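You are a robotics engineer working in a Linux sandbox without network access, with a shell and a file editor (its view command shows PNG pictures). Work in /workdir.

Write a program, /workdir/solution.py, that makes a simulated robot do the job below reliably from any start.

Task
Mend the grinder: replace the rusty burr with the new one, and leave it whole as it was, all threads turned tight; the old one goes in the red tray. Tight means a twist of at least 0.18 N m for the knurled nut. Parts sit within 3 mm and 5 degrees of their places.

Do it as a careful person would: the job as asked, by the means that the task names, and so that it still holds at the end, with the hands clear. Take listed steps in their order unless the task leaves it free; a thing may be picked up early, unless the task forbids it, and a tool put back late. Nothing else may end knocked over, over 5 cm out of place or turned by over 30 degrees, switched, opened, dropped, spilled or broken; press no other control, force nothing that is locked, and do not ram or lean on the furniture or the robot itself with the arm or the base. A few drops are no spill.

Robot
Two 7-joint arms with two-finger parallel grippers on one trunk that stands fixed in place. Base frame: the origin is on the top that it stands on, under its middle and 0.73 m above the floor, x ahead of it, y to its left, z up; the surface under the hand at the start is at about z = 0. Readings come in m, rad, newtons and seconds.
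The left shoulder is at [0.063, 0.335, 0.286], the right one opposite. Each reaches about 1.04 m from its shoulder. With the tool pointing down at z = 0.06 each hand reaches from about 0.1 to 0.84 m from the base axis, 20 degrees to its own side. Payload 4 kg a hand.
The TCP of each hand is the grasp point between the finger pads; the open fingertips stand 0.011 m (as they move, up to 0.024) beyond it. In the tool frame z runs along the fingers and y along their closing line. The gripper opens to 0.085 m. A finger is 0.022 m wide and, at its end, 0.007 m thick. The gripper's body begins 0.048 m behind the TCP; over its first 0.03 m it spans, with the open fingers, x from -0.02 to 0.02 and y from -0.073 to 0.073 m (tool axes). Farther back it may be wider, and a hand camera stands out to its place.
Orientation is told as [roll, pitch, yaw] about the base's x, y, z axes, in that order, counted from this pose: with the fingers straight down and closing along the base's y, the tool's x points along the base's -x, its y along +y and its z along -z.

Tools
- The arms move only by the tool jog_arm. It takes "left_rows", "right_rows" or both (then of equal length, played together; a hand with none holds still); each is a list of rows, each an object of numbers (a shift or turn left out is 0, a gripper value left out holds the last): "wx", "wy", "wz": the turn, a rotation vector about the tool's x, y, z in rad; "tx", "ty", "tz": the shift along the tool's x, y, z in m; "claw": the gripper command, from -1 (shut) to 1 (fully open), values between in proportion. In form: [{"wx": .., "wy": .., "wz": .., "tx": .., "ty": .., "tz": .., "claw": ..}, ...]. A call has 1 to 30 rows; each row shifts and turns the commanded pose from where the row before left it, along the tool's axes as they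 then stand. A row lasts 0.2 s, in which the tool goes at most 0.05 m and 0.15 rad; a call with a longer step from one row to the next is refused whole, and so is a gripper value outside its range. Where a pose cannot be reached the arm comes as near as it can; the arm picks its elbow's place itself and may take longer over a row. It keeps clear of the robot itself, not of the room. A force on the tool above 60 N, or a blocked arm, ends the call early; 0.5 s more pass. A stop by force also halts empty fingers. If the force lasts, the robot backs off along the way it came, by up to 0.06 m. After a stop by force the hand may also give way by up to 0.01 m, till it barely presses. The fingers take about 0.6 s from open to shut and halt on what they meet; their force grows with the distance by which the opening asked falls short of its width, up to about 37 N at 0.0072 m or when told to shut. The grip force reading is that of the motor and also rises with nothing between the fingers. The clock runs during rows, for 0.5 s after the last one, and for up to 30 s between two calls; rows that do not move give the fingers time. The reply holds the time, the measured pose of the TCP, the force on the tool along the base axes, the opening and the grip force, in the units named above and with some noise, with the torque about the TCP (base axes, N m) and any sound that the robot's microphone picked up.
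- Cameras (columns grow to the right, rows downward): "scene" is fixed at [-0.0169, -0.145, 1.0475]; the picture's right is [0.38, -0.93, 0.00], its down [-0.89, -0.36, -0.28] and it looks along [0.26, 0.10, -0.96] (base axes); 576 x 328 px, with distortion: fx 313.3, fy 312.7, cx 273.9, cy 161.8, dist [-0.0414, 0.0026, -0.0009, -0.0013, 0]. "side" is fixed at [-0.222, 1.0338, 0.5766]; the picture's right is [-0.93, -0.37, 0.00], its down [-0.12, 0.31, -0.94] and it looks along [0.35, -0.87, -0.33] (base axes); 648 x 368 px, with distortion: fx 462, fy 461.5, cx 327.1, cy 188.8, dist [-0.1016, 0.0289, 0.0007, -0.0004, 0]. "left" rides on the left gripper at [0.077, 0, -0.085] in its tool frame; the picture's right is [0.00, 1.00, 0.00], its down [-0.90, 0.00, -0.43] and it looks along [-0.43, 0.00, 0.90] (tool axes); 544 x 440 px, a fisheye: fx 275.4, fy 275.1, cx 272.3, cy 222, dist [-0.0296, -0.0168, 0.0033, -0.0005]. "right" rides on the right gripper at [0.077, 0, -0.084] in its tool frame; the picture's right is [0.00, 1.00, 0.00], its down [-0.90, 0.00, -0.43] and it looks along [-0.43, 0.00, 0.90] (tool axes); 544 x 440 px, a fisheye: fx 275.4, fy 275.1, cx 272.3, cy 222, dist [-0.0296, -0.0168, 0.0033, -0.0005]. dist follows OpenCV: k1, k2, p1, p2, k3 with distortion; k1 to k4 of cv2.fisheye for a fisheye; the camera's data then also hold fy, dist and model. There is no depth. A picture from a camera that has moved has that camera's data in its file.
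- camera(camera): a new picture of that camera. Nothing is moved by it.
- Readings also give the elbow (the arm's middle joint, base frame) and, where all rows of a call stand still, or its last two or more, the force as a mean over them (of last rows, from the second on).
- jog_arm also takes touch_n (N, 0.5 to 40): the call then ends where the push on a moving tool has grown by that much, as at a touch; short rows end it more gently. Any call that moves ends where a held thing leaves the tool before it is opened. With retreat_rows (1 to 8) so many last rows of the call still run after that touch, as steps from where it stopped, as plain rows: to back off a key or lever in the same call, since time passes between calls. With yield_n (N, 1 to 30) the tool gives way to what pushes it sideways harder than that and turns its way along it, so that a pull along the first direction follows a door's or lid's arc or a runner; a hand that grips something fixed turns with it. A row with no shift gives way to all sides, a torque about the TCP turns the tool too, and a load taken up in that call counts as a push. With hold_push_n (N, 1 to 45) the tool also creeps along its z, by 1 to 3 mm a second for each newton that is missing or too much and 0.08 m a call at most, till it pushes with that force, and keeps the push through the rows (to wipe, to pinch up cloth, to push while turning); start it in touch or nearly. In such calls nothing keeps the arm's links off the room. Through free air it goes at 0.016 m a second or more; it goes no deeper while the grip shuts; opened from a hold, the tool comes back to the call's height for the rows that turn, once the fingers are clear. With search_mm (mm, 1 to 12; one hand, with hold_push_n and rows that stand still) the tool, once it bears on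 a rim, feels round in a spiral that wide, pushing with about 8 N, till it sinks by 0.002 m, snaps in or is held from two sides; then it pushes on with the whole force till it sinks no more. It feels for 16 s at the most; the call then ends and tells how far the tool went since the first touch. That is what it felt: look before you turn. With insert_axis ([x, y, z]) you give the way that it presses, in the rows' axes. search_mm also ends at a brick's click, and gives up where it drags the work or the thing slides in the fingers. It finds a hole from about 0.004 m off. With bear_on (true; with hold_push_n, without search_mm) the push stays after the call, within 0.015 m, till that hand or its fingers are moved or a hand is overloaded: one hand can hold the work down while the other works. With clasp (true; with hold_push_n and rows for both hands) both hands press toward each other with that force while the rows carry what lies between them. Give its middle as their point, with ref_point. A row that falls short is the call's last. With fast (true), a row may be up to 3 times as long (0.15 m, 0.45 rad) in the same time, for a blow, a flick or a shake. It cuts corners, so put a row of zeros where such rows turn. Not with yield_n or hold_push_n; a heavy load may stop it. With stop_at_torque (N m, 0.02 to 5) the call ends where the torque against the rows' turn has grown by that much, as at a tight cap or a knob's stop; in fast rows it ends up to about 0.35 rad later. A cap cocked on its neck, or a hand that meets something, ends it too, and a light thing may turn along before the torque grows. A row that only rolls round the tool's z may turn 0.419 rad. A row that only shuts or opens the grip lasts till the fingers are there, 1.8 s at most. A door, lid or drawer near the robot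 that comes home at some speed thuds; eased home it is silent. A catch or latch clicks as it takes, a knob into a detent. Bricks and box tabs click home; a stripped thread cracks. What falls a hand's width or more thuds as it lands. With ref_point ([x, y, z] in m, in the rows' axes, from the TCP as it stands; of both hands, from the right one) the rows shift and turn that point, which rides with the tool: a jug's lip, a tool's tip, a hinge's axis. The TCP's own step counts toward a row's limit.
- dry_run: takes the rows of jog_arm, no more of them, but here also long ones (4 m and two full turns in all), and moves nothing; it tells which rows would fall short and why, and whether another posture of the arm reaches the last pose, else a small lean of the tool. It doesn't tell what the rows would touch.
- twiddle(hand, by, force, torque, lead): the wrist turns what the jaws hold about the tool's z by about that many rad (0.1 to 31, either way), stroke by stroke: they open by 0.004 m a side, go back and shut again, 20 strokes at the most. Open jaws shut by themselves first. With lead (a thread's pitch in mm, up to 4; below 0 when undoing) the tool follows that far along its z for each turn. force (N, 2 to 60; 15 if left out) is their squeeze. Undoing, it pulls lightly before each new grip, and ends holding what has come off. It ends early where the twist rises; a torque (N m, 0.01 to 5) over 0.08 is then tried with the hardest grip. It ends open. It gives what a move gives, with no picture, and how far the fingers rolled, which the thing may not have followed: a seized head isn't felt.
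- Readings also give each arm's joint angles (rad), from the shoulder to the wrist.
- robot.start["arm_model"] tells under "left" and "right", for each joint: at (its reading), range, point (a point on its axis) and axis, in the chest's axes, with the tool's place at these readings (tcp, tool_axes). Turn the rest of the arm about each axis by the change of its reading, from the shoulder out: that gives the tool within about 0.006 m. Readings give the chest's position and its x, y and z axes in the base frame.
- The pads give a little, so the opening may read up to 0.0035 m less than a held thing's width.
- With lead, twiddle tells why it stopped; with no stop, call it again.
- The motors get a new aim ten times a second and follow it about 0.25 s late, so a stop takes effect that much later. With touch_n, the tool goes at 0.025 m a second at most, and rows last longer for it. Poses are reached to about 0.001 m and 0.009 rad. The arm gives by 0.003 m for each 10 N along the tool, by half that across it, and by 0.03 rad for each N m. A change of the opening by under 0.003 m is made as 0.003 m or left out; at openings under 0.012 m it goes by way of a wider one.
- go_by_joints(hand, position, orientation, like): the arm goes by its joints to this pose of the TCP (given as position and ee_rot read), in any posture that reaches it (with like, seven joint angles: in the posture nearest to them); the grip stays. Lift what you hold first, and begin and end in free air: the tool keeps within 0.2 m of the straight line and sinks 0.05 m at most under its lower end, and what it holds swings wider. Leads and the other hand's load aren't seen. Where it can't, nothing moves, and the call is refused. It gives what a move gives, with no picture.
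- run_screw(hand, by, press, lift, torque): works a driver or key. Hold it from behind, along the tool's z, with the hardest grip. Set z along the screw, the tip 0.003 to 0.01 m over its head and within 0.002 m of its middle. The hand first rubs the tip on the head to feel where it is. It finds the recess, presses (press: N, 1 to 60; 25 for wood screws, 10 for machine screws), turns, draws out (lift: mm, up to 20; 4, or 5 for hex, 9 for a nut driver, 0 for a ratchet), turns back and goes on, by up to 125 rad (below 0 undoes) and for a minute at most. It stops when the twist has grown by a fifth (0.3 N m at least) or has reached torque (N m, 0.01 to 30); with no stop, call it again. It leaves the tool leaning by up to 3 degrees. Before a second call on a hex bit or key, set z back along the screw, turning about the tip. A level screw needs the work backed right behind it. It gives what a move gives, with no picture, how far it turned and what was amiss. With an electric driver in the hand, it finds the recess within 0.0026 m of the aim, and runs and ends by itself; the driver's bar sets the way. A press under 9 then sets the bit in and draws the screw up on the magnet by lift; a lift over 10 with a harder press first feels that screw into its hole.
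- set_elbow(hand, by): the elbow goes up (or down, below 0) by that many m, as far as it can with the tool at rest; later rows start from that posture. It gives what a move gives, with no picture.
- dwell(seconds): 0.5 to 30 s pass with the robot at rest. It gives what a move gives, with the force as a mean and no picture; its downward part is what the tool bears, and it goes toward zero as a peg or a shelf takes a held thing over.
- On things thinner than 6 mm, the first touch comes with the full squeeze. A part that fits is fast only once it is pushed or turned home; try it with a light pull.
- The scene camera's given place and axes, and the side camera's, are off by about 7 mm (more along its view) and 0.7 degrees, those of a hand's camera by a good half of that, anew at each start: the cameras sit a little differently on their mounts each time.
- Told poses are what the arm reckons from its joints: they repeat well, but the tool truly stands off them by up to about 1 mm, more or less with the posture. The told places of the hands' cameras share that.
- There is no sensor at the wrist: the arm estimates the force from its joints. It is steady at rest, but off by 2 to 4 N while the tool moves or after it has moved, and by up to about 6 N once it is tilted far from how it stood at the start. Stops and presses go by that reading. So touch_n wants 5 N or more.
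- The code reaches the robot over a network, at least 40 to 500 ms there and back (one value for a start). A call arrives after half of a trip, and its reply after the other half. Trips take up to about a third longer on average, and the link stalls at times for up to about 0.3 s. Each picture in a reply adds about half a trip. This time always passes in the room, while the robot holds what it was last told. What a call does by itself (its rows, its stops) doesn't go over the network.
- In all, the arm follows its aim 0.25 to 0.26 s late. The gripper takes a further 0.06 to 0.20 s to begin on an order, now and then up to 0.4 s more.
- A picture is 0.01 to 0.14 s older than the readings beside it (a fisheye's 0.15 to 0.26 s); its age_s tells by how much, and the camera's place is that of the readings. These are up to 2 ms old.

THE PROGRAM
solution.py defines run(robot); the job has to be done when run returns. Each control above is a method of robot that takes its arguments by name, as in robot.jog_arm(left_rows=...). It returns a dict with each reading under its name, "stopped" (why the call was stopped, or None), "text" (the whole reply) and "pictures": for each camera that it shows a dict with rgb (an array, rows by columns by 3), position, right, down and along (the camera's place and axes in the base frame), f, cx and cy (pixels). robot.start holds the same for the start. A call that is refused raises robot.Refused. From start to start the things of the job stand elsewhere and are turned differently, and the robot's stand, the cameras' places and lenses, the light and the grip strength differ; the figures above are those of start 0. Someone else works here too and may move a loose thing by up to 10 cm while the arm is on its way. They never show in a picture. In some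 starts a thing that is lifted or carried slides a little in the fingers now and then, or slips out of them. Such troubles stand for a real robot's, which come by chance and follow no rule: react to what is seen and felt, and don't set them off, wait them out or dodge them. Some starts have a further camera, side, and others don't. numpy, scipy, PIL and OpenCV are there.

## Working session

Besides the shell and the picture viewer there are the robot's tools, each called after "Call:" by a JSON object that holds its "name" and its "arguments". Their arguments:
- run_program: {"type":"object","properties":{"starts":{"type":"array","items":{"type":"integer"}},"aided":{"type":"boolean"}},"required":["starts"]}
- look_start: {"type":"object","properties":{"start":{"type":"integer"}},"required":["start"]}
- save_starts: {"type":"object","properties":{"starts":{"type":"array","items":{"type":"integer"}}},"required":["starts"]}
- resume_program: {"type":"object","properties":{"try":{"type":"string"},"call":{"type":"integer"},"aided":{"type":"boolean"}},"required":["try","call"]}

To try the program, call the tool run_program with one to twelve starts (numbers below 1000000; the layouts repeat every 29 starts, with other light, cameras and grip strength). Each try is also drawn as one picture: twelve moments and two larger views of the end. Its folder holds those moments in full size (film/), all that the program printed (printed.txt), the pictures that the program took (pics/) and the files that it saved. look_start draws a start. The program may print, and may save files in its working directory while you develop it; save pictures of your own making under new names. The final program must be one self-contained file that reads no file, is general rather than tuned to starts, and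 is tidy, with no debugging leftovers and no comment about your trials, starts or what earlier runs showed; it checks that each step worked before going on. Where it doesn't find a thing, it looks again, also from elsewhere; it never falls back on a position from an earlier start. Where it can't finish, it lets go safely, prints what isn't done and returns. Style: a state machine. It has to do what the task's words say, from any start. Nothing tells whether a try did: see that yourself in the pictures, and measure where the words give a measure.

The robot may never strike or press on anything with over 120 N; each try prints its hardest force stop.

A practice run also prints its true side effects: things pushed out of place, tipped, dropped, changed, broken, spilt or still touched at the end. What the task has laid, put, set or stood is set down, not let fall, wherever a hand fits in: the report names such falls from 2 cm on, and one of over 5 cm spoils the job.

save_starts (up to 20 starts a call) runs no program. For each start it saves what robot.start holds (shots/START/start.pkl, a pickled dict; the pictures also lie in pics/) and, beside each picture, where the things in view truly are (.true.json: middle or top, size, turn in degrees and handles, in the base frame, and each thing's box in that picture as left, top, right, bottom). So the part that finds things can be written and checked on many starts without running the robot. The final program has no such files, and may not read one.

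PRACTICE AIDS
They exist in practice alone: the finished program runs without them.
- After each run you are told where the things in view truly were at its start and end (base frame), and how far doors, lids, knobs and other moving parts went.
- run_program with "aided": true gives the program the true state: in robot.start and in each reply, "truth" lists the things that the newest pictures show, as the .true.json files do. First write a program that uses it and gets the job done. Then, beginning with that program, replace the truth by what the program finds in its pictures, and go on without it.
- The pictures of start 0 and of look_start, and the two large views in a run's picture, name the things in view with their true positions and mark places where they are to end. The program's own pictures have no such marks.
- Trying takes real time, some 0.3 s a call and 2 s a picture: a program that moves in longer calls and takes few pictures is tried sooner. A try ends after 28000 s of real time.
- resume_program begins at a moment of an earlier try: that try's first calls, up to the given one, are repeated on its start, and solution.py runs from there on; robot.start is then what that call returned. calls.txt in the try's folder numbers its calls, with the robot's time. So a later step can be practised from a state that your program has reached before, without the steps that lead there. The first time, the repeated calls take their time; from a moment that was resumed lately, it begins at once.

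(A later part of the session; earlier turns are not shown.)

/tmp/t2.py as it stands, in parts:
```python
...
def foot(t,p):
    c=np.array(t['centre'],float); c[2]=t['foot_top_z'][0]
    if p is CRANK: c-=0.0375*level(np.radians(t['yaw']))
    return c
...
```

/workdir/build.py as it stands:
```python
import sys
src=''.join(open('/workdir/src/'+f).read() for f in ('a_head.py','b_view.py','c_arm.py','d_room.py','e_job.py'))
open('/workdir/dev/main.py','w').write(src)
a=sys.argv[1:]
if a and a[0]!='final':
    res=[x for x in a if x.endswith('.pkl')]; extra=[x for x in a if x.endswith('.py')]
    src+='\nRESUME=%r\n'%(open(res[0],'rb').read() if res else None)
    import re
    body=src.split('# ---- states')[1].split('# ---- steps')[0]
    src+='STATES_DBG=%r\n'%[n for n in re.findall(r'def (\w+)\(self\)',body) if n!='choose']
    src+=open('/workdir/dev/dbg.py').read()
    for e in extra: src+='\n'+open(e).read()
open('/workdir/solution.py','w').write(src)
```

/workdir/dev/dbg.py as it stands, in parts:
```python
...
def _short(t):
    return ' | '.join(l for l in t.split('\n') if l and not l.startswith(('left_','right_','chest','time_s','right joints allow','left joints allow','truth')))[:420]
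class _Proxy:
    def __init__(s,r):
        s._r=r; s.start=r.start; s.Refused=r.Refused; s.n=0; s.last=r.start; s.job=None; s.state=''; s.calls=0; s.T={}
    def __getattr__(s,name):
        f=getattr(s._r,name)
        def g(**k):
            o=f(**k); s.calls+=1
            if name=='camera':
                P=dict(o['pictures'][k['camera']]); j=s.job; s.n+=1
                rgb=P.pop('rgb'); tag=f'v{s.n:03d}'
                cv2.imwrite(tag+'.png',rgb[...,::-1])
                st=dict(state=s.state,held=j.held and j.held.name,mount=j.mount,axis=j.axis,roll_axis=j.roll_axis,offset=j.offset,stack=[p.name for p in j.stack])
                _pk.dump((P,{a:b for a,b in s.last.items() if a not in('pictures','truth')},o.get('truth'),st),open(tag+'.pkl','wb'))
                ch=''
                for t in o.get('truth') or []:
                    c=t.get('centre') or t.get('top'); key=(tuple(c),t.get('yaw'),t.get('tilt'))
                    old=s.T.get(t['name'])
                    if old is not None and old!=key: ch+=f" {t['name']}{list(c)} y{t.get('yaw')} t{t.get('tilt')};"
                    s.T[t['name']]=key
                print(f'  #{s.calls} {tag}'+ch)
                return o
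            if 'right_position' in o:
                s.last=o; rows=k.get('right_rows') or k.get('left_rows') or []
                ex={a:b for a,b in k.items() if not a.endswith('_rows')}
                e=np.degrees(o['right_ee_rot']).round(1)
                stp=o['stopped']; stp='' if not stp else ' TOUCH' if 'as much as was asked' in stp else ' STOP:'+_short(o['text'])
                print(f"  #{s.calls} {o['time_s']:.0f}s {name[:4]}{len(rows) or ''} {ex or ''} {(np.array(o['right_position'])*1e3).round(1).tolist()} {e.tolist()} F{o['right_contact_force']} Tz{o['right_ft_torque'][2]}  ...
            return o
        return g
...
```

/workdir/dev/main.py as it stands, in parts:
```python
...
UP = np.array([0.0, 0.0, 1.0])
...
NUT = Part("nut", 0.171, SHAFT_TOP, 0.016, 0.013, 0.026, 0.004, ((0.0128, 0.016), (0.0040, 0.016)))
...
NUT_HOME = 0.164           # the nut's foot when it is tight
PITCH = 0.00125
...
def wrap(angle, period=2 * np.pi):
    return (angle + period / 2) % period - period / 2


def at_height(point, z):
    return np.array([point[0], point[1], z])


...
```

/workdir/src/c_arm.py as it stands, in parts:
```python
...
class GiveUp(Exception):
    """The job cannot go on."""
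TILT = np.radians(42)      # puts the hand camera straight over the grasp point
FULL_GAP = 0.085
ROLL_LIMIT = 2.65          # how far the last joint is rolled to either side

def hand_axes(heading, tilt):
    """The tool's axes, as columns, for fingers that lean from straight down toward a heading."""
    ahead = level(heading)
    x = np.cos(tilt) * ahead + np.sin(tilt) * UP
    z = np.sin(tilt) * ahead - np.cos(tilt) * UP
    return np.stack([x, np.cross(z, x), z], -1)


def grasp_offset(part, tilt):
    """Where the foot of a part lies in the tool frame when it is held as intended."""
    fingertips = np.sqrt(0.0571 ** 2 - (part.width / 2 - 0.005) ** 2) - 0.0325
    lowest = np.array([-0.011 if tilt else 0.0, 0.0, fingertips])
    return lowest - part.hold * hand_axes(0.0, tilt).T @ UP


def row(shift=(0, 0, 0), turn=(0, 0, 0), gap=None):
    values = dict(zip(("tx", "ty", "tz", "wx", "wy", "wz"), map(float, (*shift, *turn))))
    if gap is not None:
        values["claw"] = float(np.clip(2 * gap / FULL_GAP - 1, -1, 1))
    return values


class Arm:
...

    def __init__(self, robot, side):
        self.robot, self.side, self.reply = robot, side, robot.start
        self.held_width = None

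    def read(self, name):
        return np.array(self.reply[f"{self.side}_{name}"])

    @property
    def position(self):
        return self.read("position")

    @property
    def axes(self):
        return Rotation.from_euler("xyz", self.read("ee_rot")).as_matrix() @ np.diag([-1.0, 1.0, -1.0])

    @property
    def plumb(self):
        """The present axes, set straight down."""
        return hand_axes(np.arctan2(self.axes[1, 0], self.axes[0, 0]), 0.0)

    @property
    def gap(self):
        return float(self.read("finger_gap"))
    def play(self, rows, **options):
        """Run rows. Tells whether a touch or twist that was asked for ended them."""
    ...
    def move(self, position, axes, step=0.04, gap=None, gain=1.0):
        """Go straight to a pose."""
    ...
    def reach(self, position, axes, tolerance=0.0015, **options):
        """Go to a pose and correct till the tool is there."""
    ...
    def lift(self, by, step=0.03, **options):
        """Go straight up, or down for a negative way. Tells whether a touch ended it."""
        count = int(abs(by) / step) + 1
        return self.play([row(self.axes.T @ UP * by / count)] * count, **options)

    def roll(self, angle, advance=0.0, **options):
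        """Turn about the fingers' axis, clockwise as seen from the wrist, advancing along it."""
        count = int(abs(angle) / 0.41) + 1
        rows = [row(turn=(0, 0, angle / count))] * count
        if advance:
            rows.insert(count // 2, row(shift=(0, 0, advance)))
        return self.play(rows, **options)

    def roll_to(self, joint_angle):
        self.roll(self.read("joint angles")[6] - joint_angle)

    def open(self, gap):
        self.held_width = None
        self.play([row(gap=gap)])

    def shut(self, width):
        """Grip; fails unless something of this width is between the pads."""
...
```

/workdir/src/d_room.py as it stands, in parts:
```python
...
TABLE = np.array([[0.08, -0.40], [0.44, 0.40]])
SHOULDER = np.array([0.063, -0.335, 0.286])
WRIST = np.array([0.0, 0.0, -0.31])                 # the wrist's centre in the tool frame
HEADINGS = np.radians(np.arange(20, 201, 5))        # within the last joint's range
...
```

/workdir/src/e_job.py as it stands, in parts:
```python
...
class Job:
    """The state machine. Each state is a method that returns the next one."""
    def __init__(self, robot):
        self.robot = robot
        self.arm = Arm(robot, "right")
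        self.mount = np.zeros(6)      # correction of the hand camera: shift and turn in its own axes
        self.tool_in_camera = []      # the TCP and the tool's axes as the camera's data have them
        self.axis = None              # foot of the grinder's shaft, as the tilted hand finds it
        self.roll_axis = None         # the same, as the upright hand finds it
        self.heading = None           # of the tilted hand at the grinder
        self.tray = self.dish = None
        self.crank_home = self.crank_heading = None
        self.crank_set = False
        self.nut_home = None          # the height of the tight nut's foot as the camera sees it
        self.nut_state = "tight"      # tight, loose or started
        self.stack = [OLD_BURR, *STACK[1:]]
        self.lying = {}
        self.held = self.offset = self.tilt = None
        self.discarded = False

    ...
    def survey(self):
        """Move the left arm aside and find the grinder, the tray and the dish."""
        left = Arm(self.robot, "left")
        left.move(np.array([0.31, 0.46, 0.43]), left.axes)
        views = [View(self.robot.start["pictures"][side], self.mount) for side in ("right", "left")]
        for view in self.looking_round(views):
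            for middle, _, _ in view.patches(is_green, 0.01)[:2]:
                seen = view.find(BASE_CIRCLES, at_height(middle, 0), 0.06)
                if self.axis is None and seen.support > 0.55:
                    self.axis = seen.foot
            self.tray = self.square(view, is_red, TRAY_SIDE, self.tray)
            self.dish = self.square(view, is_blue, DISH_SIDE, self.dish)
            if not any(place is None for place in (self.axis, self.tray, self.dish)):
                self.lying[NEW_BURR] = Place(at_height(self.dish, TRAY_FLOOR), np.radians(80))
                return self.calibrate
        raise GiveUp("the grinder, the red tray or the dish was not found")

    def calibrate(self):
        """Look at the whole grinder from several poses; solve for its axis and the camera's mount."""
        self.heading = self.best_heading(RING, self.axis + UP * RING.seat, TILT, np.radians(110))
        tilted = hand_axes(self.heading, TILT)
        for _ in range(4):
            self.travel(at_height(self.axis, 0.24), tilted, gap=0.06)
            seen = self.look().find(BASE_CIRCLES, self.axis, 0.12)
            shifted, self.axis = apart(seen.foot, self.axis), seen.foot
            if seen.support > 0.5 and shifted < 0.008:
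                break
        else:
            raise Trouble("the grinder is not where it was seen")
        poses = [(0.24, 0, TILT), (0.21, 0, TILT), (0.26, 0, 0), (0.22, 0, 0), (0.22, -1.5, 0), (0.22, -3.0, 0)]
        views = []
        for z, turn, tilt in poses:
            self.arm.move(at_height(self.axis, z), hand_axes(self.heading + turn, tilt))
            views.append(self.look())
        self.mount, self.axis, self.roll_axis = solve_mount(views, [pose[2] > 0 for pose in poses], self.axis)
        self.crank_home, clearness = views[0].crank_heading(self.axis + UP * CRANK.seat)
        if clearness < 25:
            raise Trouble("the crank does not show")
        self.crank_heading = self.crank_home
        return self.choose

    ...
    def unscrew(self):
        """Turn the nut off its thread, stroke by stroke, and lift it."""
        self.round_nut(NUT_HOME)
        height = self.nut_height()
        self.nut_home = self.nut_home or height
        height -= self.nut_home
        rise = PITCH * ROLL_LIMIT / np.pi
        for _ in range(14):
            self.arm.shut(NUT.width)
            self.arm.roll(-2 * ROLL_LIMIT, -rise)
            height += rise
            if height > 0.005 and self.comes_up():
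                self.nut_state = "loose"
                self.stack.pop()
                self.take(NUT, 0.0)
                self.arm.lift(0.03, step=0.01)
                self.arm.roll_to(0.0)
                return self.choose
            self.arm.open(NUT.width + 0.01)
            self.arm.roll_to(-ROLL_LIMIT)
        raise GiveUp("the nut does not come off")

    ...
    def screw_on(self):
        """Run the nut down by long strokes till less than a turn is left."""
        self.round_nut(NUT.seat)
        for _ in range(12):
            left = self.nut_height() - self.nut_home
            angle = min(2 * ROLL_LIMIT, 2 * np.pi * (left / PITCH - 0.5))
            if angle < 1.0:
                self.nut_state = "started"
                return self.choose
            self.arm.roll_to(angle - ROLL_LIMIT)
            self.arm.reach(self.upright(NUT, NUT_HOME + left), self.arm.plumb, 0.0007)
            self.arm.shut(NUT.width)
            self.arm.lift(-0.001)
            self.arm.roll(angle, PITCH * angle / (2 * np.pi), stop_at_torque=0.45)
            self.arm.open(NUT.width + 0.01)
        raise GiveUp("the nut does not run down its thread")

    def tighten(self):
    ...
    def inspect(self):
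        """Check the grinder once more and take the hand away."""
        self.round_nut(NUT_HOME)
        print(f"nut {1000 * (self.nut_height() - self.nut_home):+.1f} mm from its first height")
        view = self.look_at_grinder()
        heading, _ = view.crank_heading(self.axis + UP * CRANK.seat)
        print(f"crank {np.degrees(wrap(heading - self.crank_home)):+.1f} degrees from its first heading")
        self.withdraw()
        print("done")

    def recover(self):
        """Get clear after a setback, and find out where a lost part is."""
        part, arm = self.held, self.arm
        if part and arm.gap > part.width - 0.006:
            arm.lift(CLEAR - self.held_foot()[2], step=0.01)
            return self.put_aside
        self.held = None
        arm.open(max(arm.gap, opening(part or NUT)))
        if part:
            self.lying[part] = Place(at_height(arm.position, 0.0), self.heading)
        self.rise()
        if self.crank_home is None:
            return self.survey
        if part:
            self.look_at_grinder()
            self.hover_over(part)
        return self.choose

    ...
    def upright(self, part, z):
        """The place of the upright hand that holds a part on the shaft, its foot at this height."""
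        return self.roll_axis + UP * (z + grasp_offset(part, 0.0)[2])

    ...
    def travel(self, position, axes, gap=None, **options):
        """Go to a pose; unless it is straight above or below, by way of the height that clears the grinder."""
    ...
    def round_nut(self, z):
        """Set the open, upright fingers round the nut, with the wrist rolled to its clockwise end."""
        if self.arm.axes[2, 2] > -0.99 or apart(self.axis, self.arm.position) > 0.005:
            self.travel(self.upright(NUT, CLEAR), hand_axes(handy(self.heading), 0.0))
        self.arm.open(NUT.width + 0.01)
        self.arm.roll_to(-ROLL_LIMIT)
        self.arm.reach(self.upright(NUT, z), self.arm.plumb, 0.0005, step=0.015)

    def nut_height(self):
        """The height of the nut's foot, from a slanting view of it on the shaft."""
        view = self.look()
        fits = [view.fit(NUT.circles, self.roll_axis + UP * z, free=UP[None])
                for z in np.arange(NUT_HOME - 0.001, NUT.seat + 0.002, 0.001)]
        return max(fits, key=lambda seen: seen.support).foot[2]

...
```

```bash
cd /workdir && python - <<'E'
p='/workdir/src/e_job.py'; s=open(p).read()
def rep(a,b):
    global s
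    assert s.count(a)>=1,a
    s=s.replace(a,b)
rep('''        left.move(np.array([0.31, 0.46, 0.43]), left.axes)
''','''        left.move(np.array([0.31, 0.46, 0.43]), left.axes)
        self.arm.go_home()
''')
rep('''        self.round_nut(NUT_HOME)
        height = self.nut_height()
        self.nut_home = self.nut_home or height
        height -= self.nut_home
        rise = PITCH * ROLL_LIMIT / np.pi
''','''        self.round_nut(NUT_HOME)
        height, rise = self.nut_height(), PITCH * STROKE / (2 * np.pi)
''')
rep("self.arm.roll(-2 * ROLL_LIMIT, -rise)","self.arm.roll(-STROKE, -rise)")
rep("                self.arm.roll_to(0.0)\n","")
rep('''            self.arm.roll_to(-ROLL_LIMIT)
        raise GiveUp("the nut does not come off")''','''            self.arm.roll_to(-STROKE / 2)
        raise GiveUp("the nut does not come off")''')
rep("        self.arm.roll_to(-ROLL_LIMIT)\n","        self.arm.roll_to(-STROKE / 2)\n")
rep('''        self.round_nut(NUT.seat)
        for _ in range(12):
            left = self.nut_height() - self.nut_home
            angle = min(2 * ROLL_LIMIT, 2 * np.pi * (left / PITCH - 0.5))''','''        self.round_nut(NUT.seat)
        left = self.nut_height()
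        for _ in range(12):
            angle = min(STROKE, 2 * np.pi * (left / PITCH - 0.5))''')
rep("self.arm.roll_to(angle - ROLL_LIMIT)","self.arm.roll_to(angle - STROKE / 2)")
rep("self.arm.reach(self.upright(NUT, NUT_HOME + left), self.arm.plumb, 0.0007)","self.arm.reach(self.upright(NUT, NUT_HOME + left), self.arm.plumb)")
rep('''stop_at_torque=0.45)
            self.arm.open(NUT.width + 0.01)
''','''stop_at_torque=0.45)
            self.arm.open(NUT.width + 0.01)
            left = (left - PITCH * angle / (2 * np.pi) + self.nut_height()) / 2
''')
rep("(self.nut_height() - self.nut_home)","self.nut_height()")
rep("        self.nut_home = None          # the height of the tight nut's foot as the camera sees it\n","")
rep('"""The height of the nut\'s foot, from a slanting view of it on the shaft."""','"""How far the nut stands above its tight place, from a slanting view of it on the shaft."""')
rep("key=lambda seen: seen.support).foot[2]","key=lambda seen: seen.support).foot[2] - NUT_HOME")
rep('''            self.rise()
            height =''','''            self.rise()
            if abs(self.arm.twist) > 1.7 and self.arm.axes[2, 2] < -0.99:
                self.arm.roll_to(0.5)
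            height =''')
rep('''        self.rise()
        if self.crank_home is None:''','''        self.rise()
        arm.lift(0.30 - arm.position[2])
        arm.go_home()
        if self.crank_home is None:''')
rep("poses = [(0.24, 0, TILT), (0.21, 0, TILT), (0.26, 0, 0), (0.22, 0, 0), (0.22, -1.5, 0), (0.22, -3.0, 0)]","poses = [(0.24, 0, TILT), (0.21, 0, TILT), (0.26, 0, 0), (0.22, 0.5, 0), (0.22, -1.1, 0), (0.22, -2.7, 0)]")
open(p,'w').write(s)
p='/workdir/src/c_arm.py'; s=open(p).read()
rep("ROLL_LIMIT = 2.65          # how far the last joint is rolled to either side","""STROKE = 5.3               # the wrist's roll in one stroke at the nut
SHOULDER = np.array([0.063, -0.335, 0.286])""")
rep('''    def roll_to(self, joint_angle):
        self.roll(self.read("joint angles")[6] - joint_angle)
''','''    def roll_to(self, twist):
        self.roll(self.twist - twist)

    def go_home(self):
        """Go to a pose high over the table, with the elbow up and all joints far from their ends."""
        self.reply = self.robot.go_by_joints(hand=self.side, position=[0.32, -0.04, 0.34], orientation=[0.0, 0.0, -1.2],
                                             like=[0.85, 0.2, 0.0, 1.6, 0.0, 1.3, 1.0])
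''')
rep('''    @property
    def gap(self):''','''    @property
    def twist(self):
        """The upright hand's heading, counted from the way that the arm reaches out, without wrapping."""
        out, rough = self.position - SHOULDER, 1.3 * self.read("joint angles")[6]
        return rough + wrap(np.arctan2(self.axes[1, 0], self.axes[0, 0]) - np.arctan2(out[1], out[0]) - rough)

    @property
    def gap(self):''')
open(p,'w').write(s)
p='/workdir/src/d_room.py'; s=open(p).read()
rep("SHOULDER = np.array([0.063, -0.335, 0.286])\n","")
open(p,'w').write(s)
p='/workdir/dev/dbg.py'; s=open(p).read()
rep("q{np.round(o['right_joint angles'],1)[[0,2,6]].tolist()}","q{np.round(o['right_joint angles'],1)[[0,1,2,6]].tolist()}")
rep("(' >>'+_short(o['text']) if name=='twiddle' or (not stp","(' >>'+_short(o['text']) if (not stp")
rep("                print(f\"  #{s.calls} {o['time_s']:.0f}s {name[:4]}","                _p(f\"  #{s.calls} {o['time_s']:.0f}s {name[:4].replace('jog_','')}")
rep("print(f'  #{s.calls} {tag}'+ch)","_p(f'  #{s.calls} {tag}'+ch)")
rep("class _Proxy:","def _p(t): print(t.replace(', ',',').replace(\"'\",''))\nclass _Proxy:")
rep("if old is not None and old!=key: ch+=","if old is not None and (max(abs(np.subtract(old[0],key[0])))>0.0015 or abs((old[1] or 0)-(key[1] or 0))>1 or old[2]!=key[2]): s.T[t['name']]=key; ch+=")
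rep("                    s.T[t['name']]=key\n","                    s.T.setdefault(t['name'],key)\n")
open(p,'w').write(s)
E
cat > dev/p1.py <<'E'
def _tr(job):
    o=job.robot._r.camera(camera='right'); return ' '.join(f"{t['name'][:9]} {t['centre']} y{t.get('yaw')}" for t in o['truth'] if t['name'] in('knurled nut','grinder crank','iron spice grinder'))
def probe(self):
    arm=self.arm; rng=np.random.default_rng(0); axes=hand_axes(self.heading,TILT); off=grasp_offset(NUT,TILT)
    raw=self.robot._r; proxy=self.robot; arm.robot=raw
    self.travel(at_height(self.axis,0.27),axes)
    T=at_height(self.axis,0.215)
    err=lambda: (arm.position+arm.axes@off-T)
    for mode in (0,0.6,1.0):
        print('MODE',mode)
        for i in range(6):
            arm.move(T-axes@off+[*rng.uniform(-.03,.03,2),0.03],axes)
            arm.move(T-axes@off+UP*0.03,axes); e=[err()]
            arm.move(T-axes@off+UP*0.014,axes,step=0.02); e.append(err())
            for k in range(4):
                d=-mode*err()*[1,1,0]-UP*0.003
                arm.play([row(arm.axes.T@d)]); e.append(err())
            arm.lift(-0.005,step=0.001); e.append(err())
            print('  E',' '.join(f'{x[0]*1e3:+.1f},{x[1]*1e3:+.1f}' for x in e))
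    arm.robot=proxy
    self.round_nut(NUT_HOME); print('TR',_tr(self))
    arm.shut(NUT.width)
    for i in range(5):
        arm.play([row(turn=(0,0,-0.03)),row(),row(),row()]); print('TR',_tr(self))
    arm.roll(-2.5); arm.open(NUT.width+0.01); print('TR',_tr(self))
    for tq in (0.2,0.3,0.3,0.4,0.5,0.7,1.0):
        arm.reply=self.robot.twiddle(hand='right',by=4,force=25,torque=tq,lead=1.25); print('TR',tq,_tr(self))
    arm.lift(0.05)
    return None
Job.unscrew=probe
E
python build.py dbg dev/p1.py
```

```text
(no output)
```

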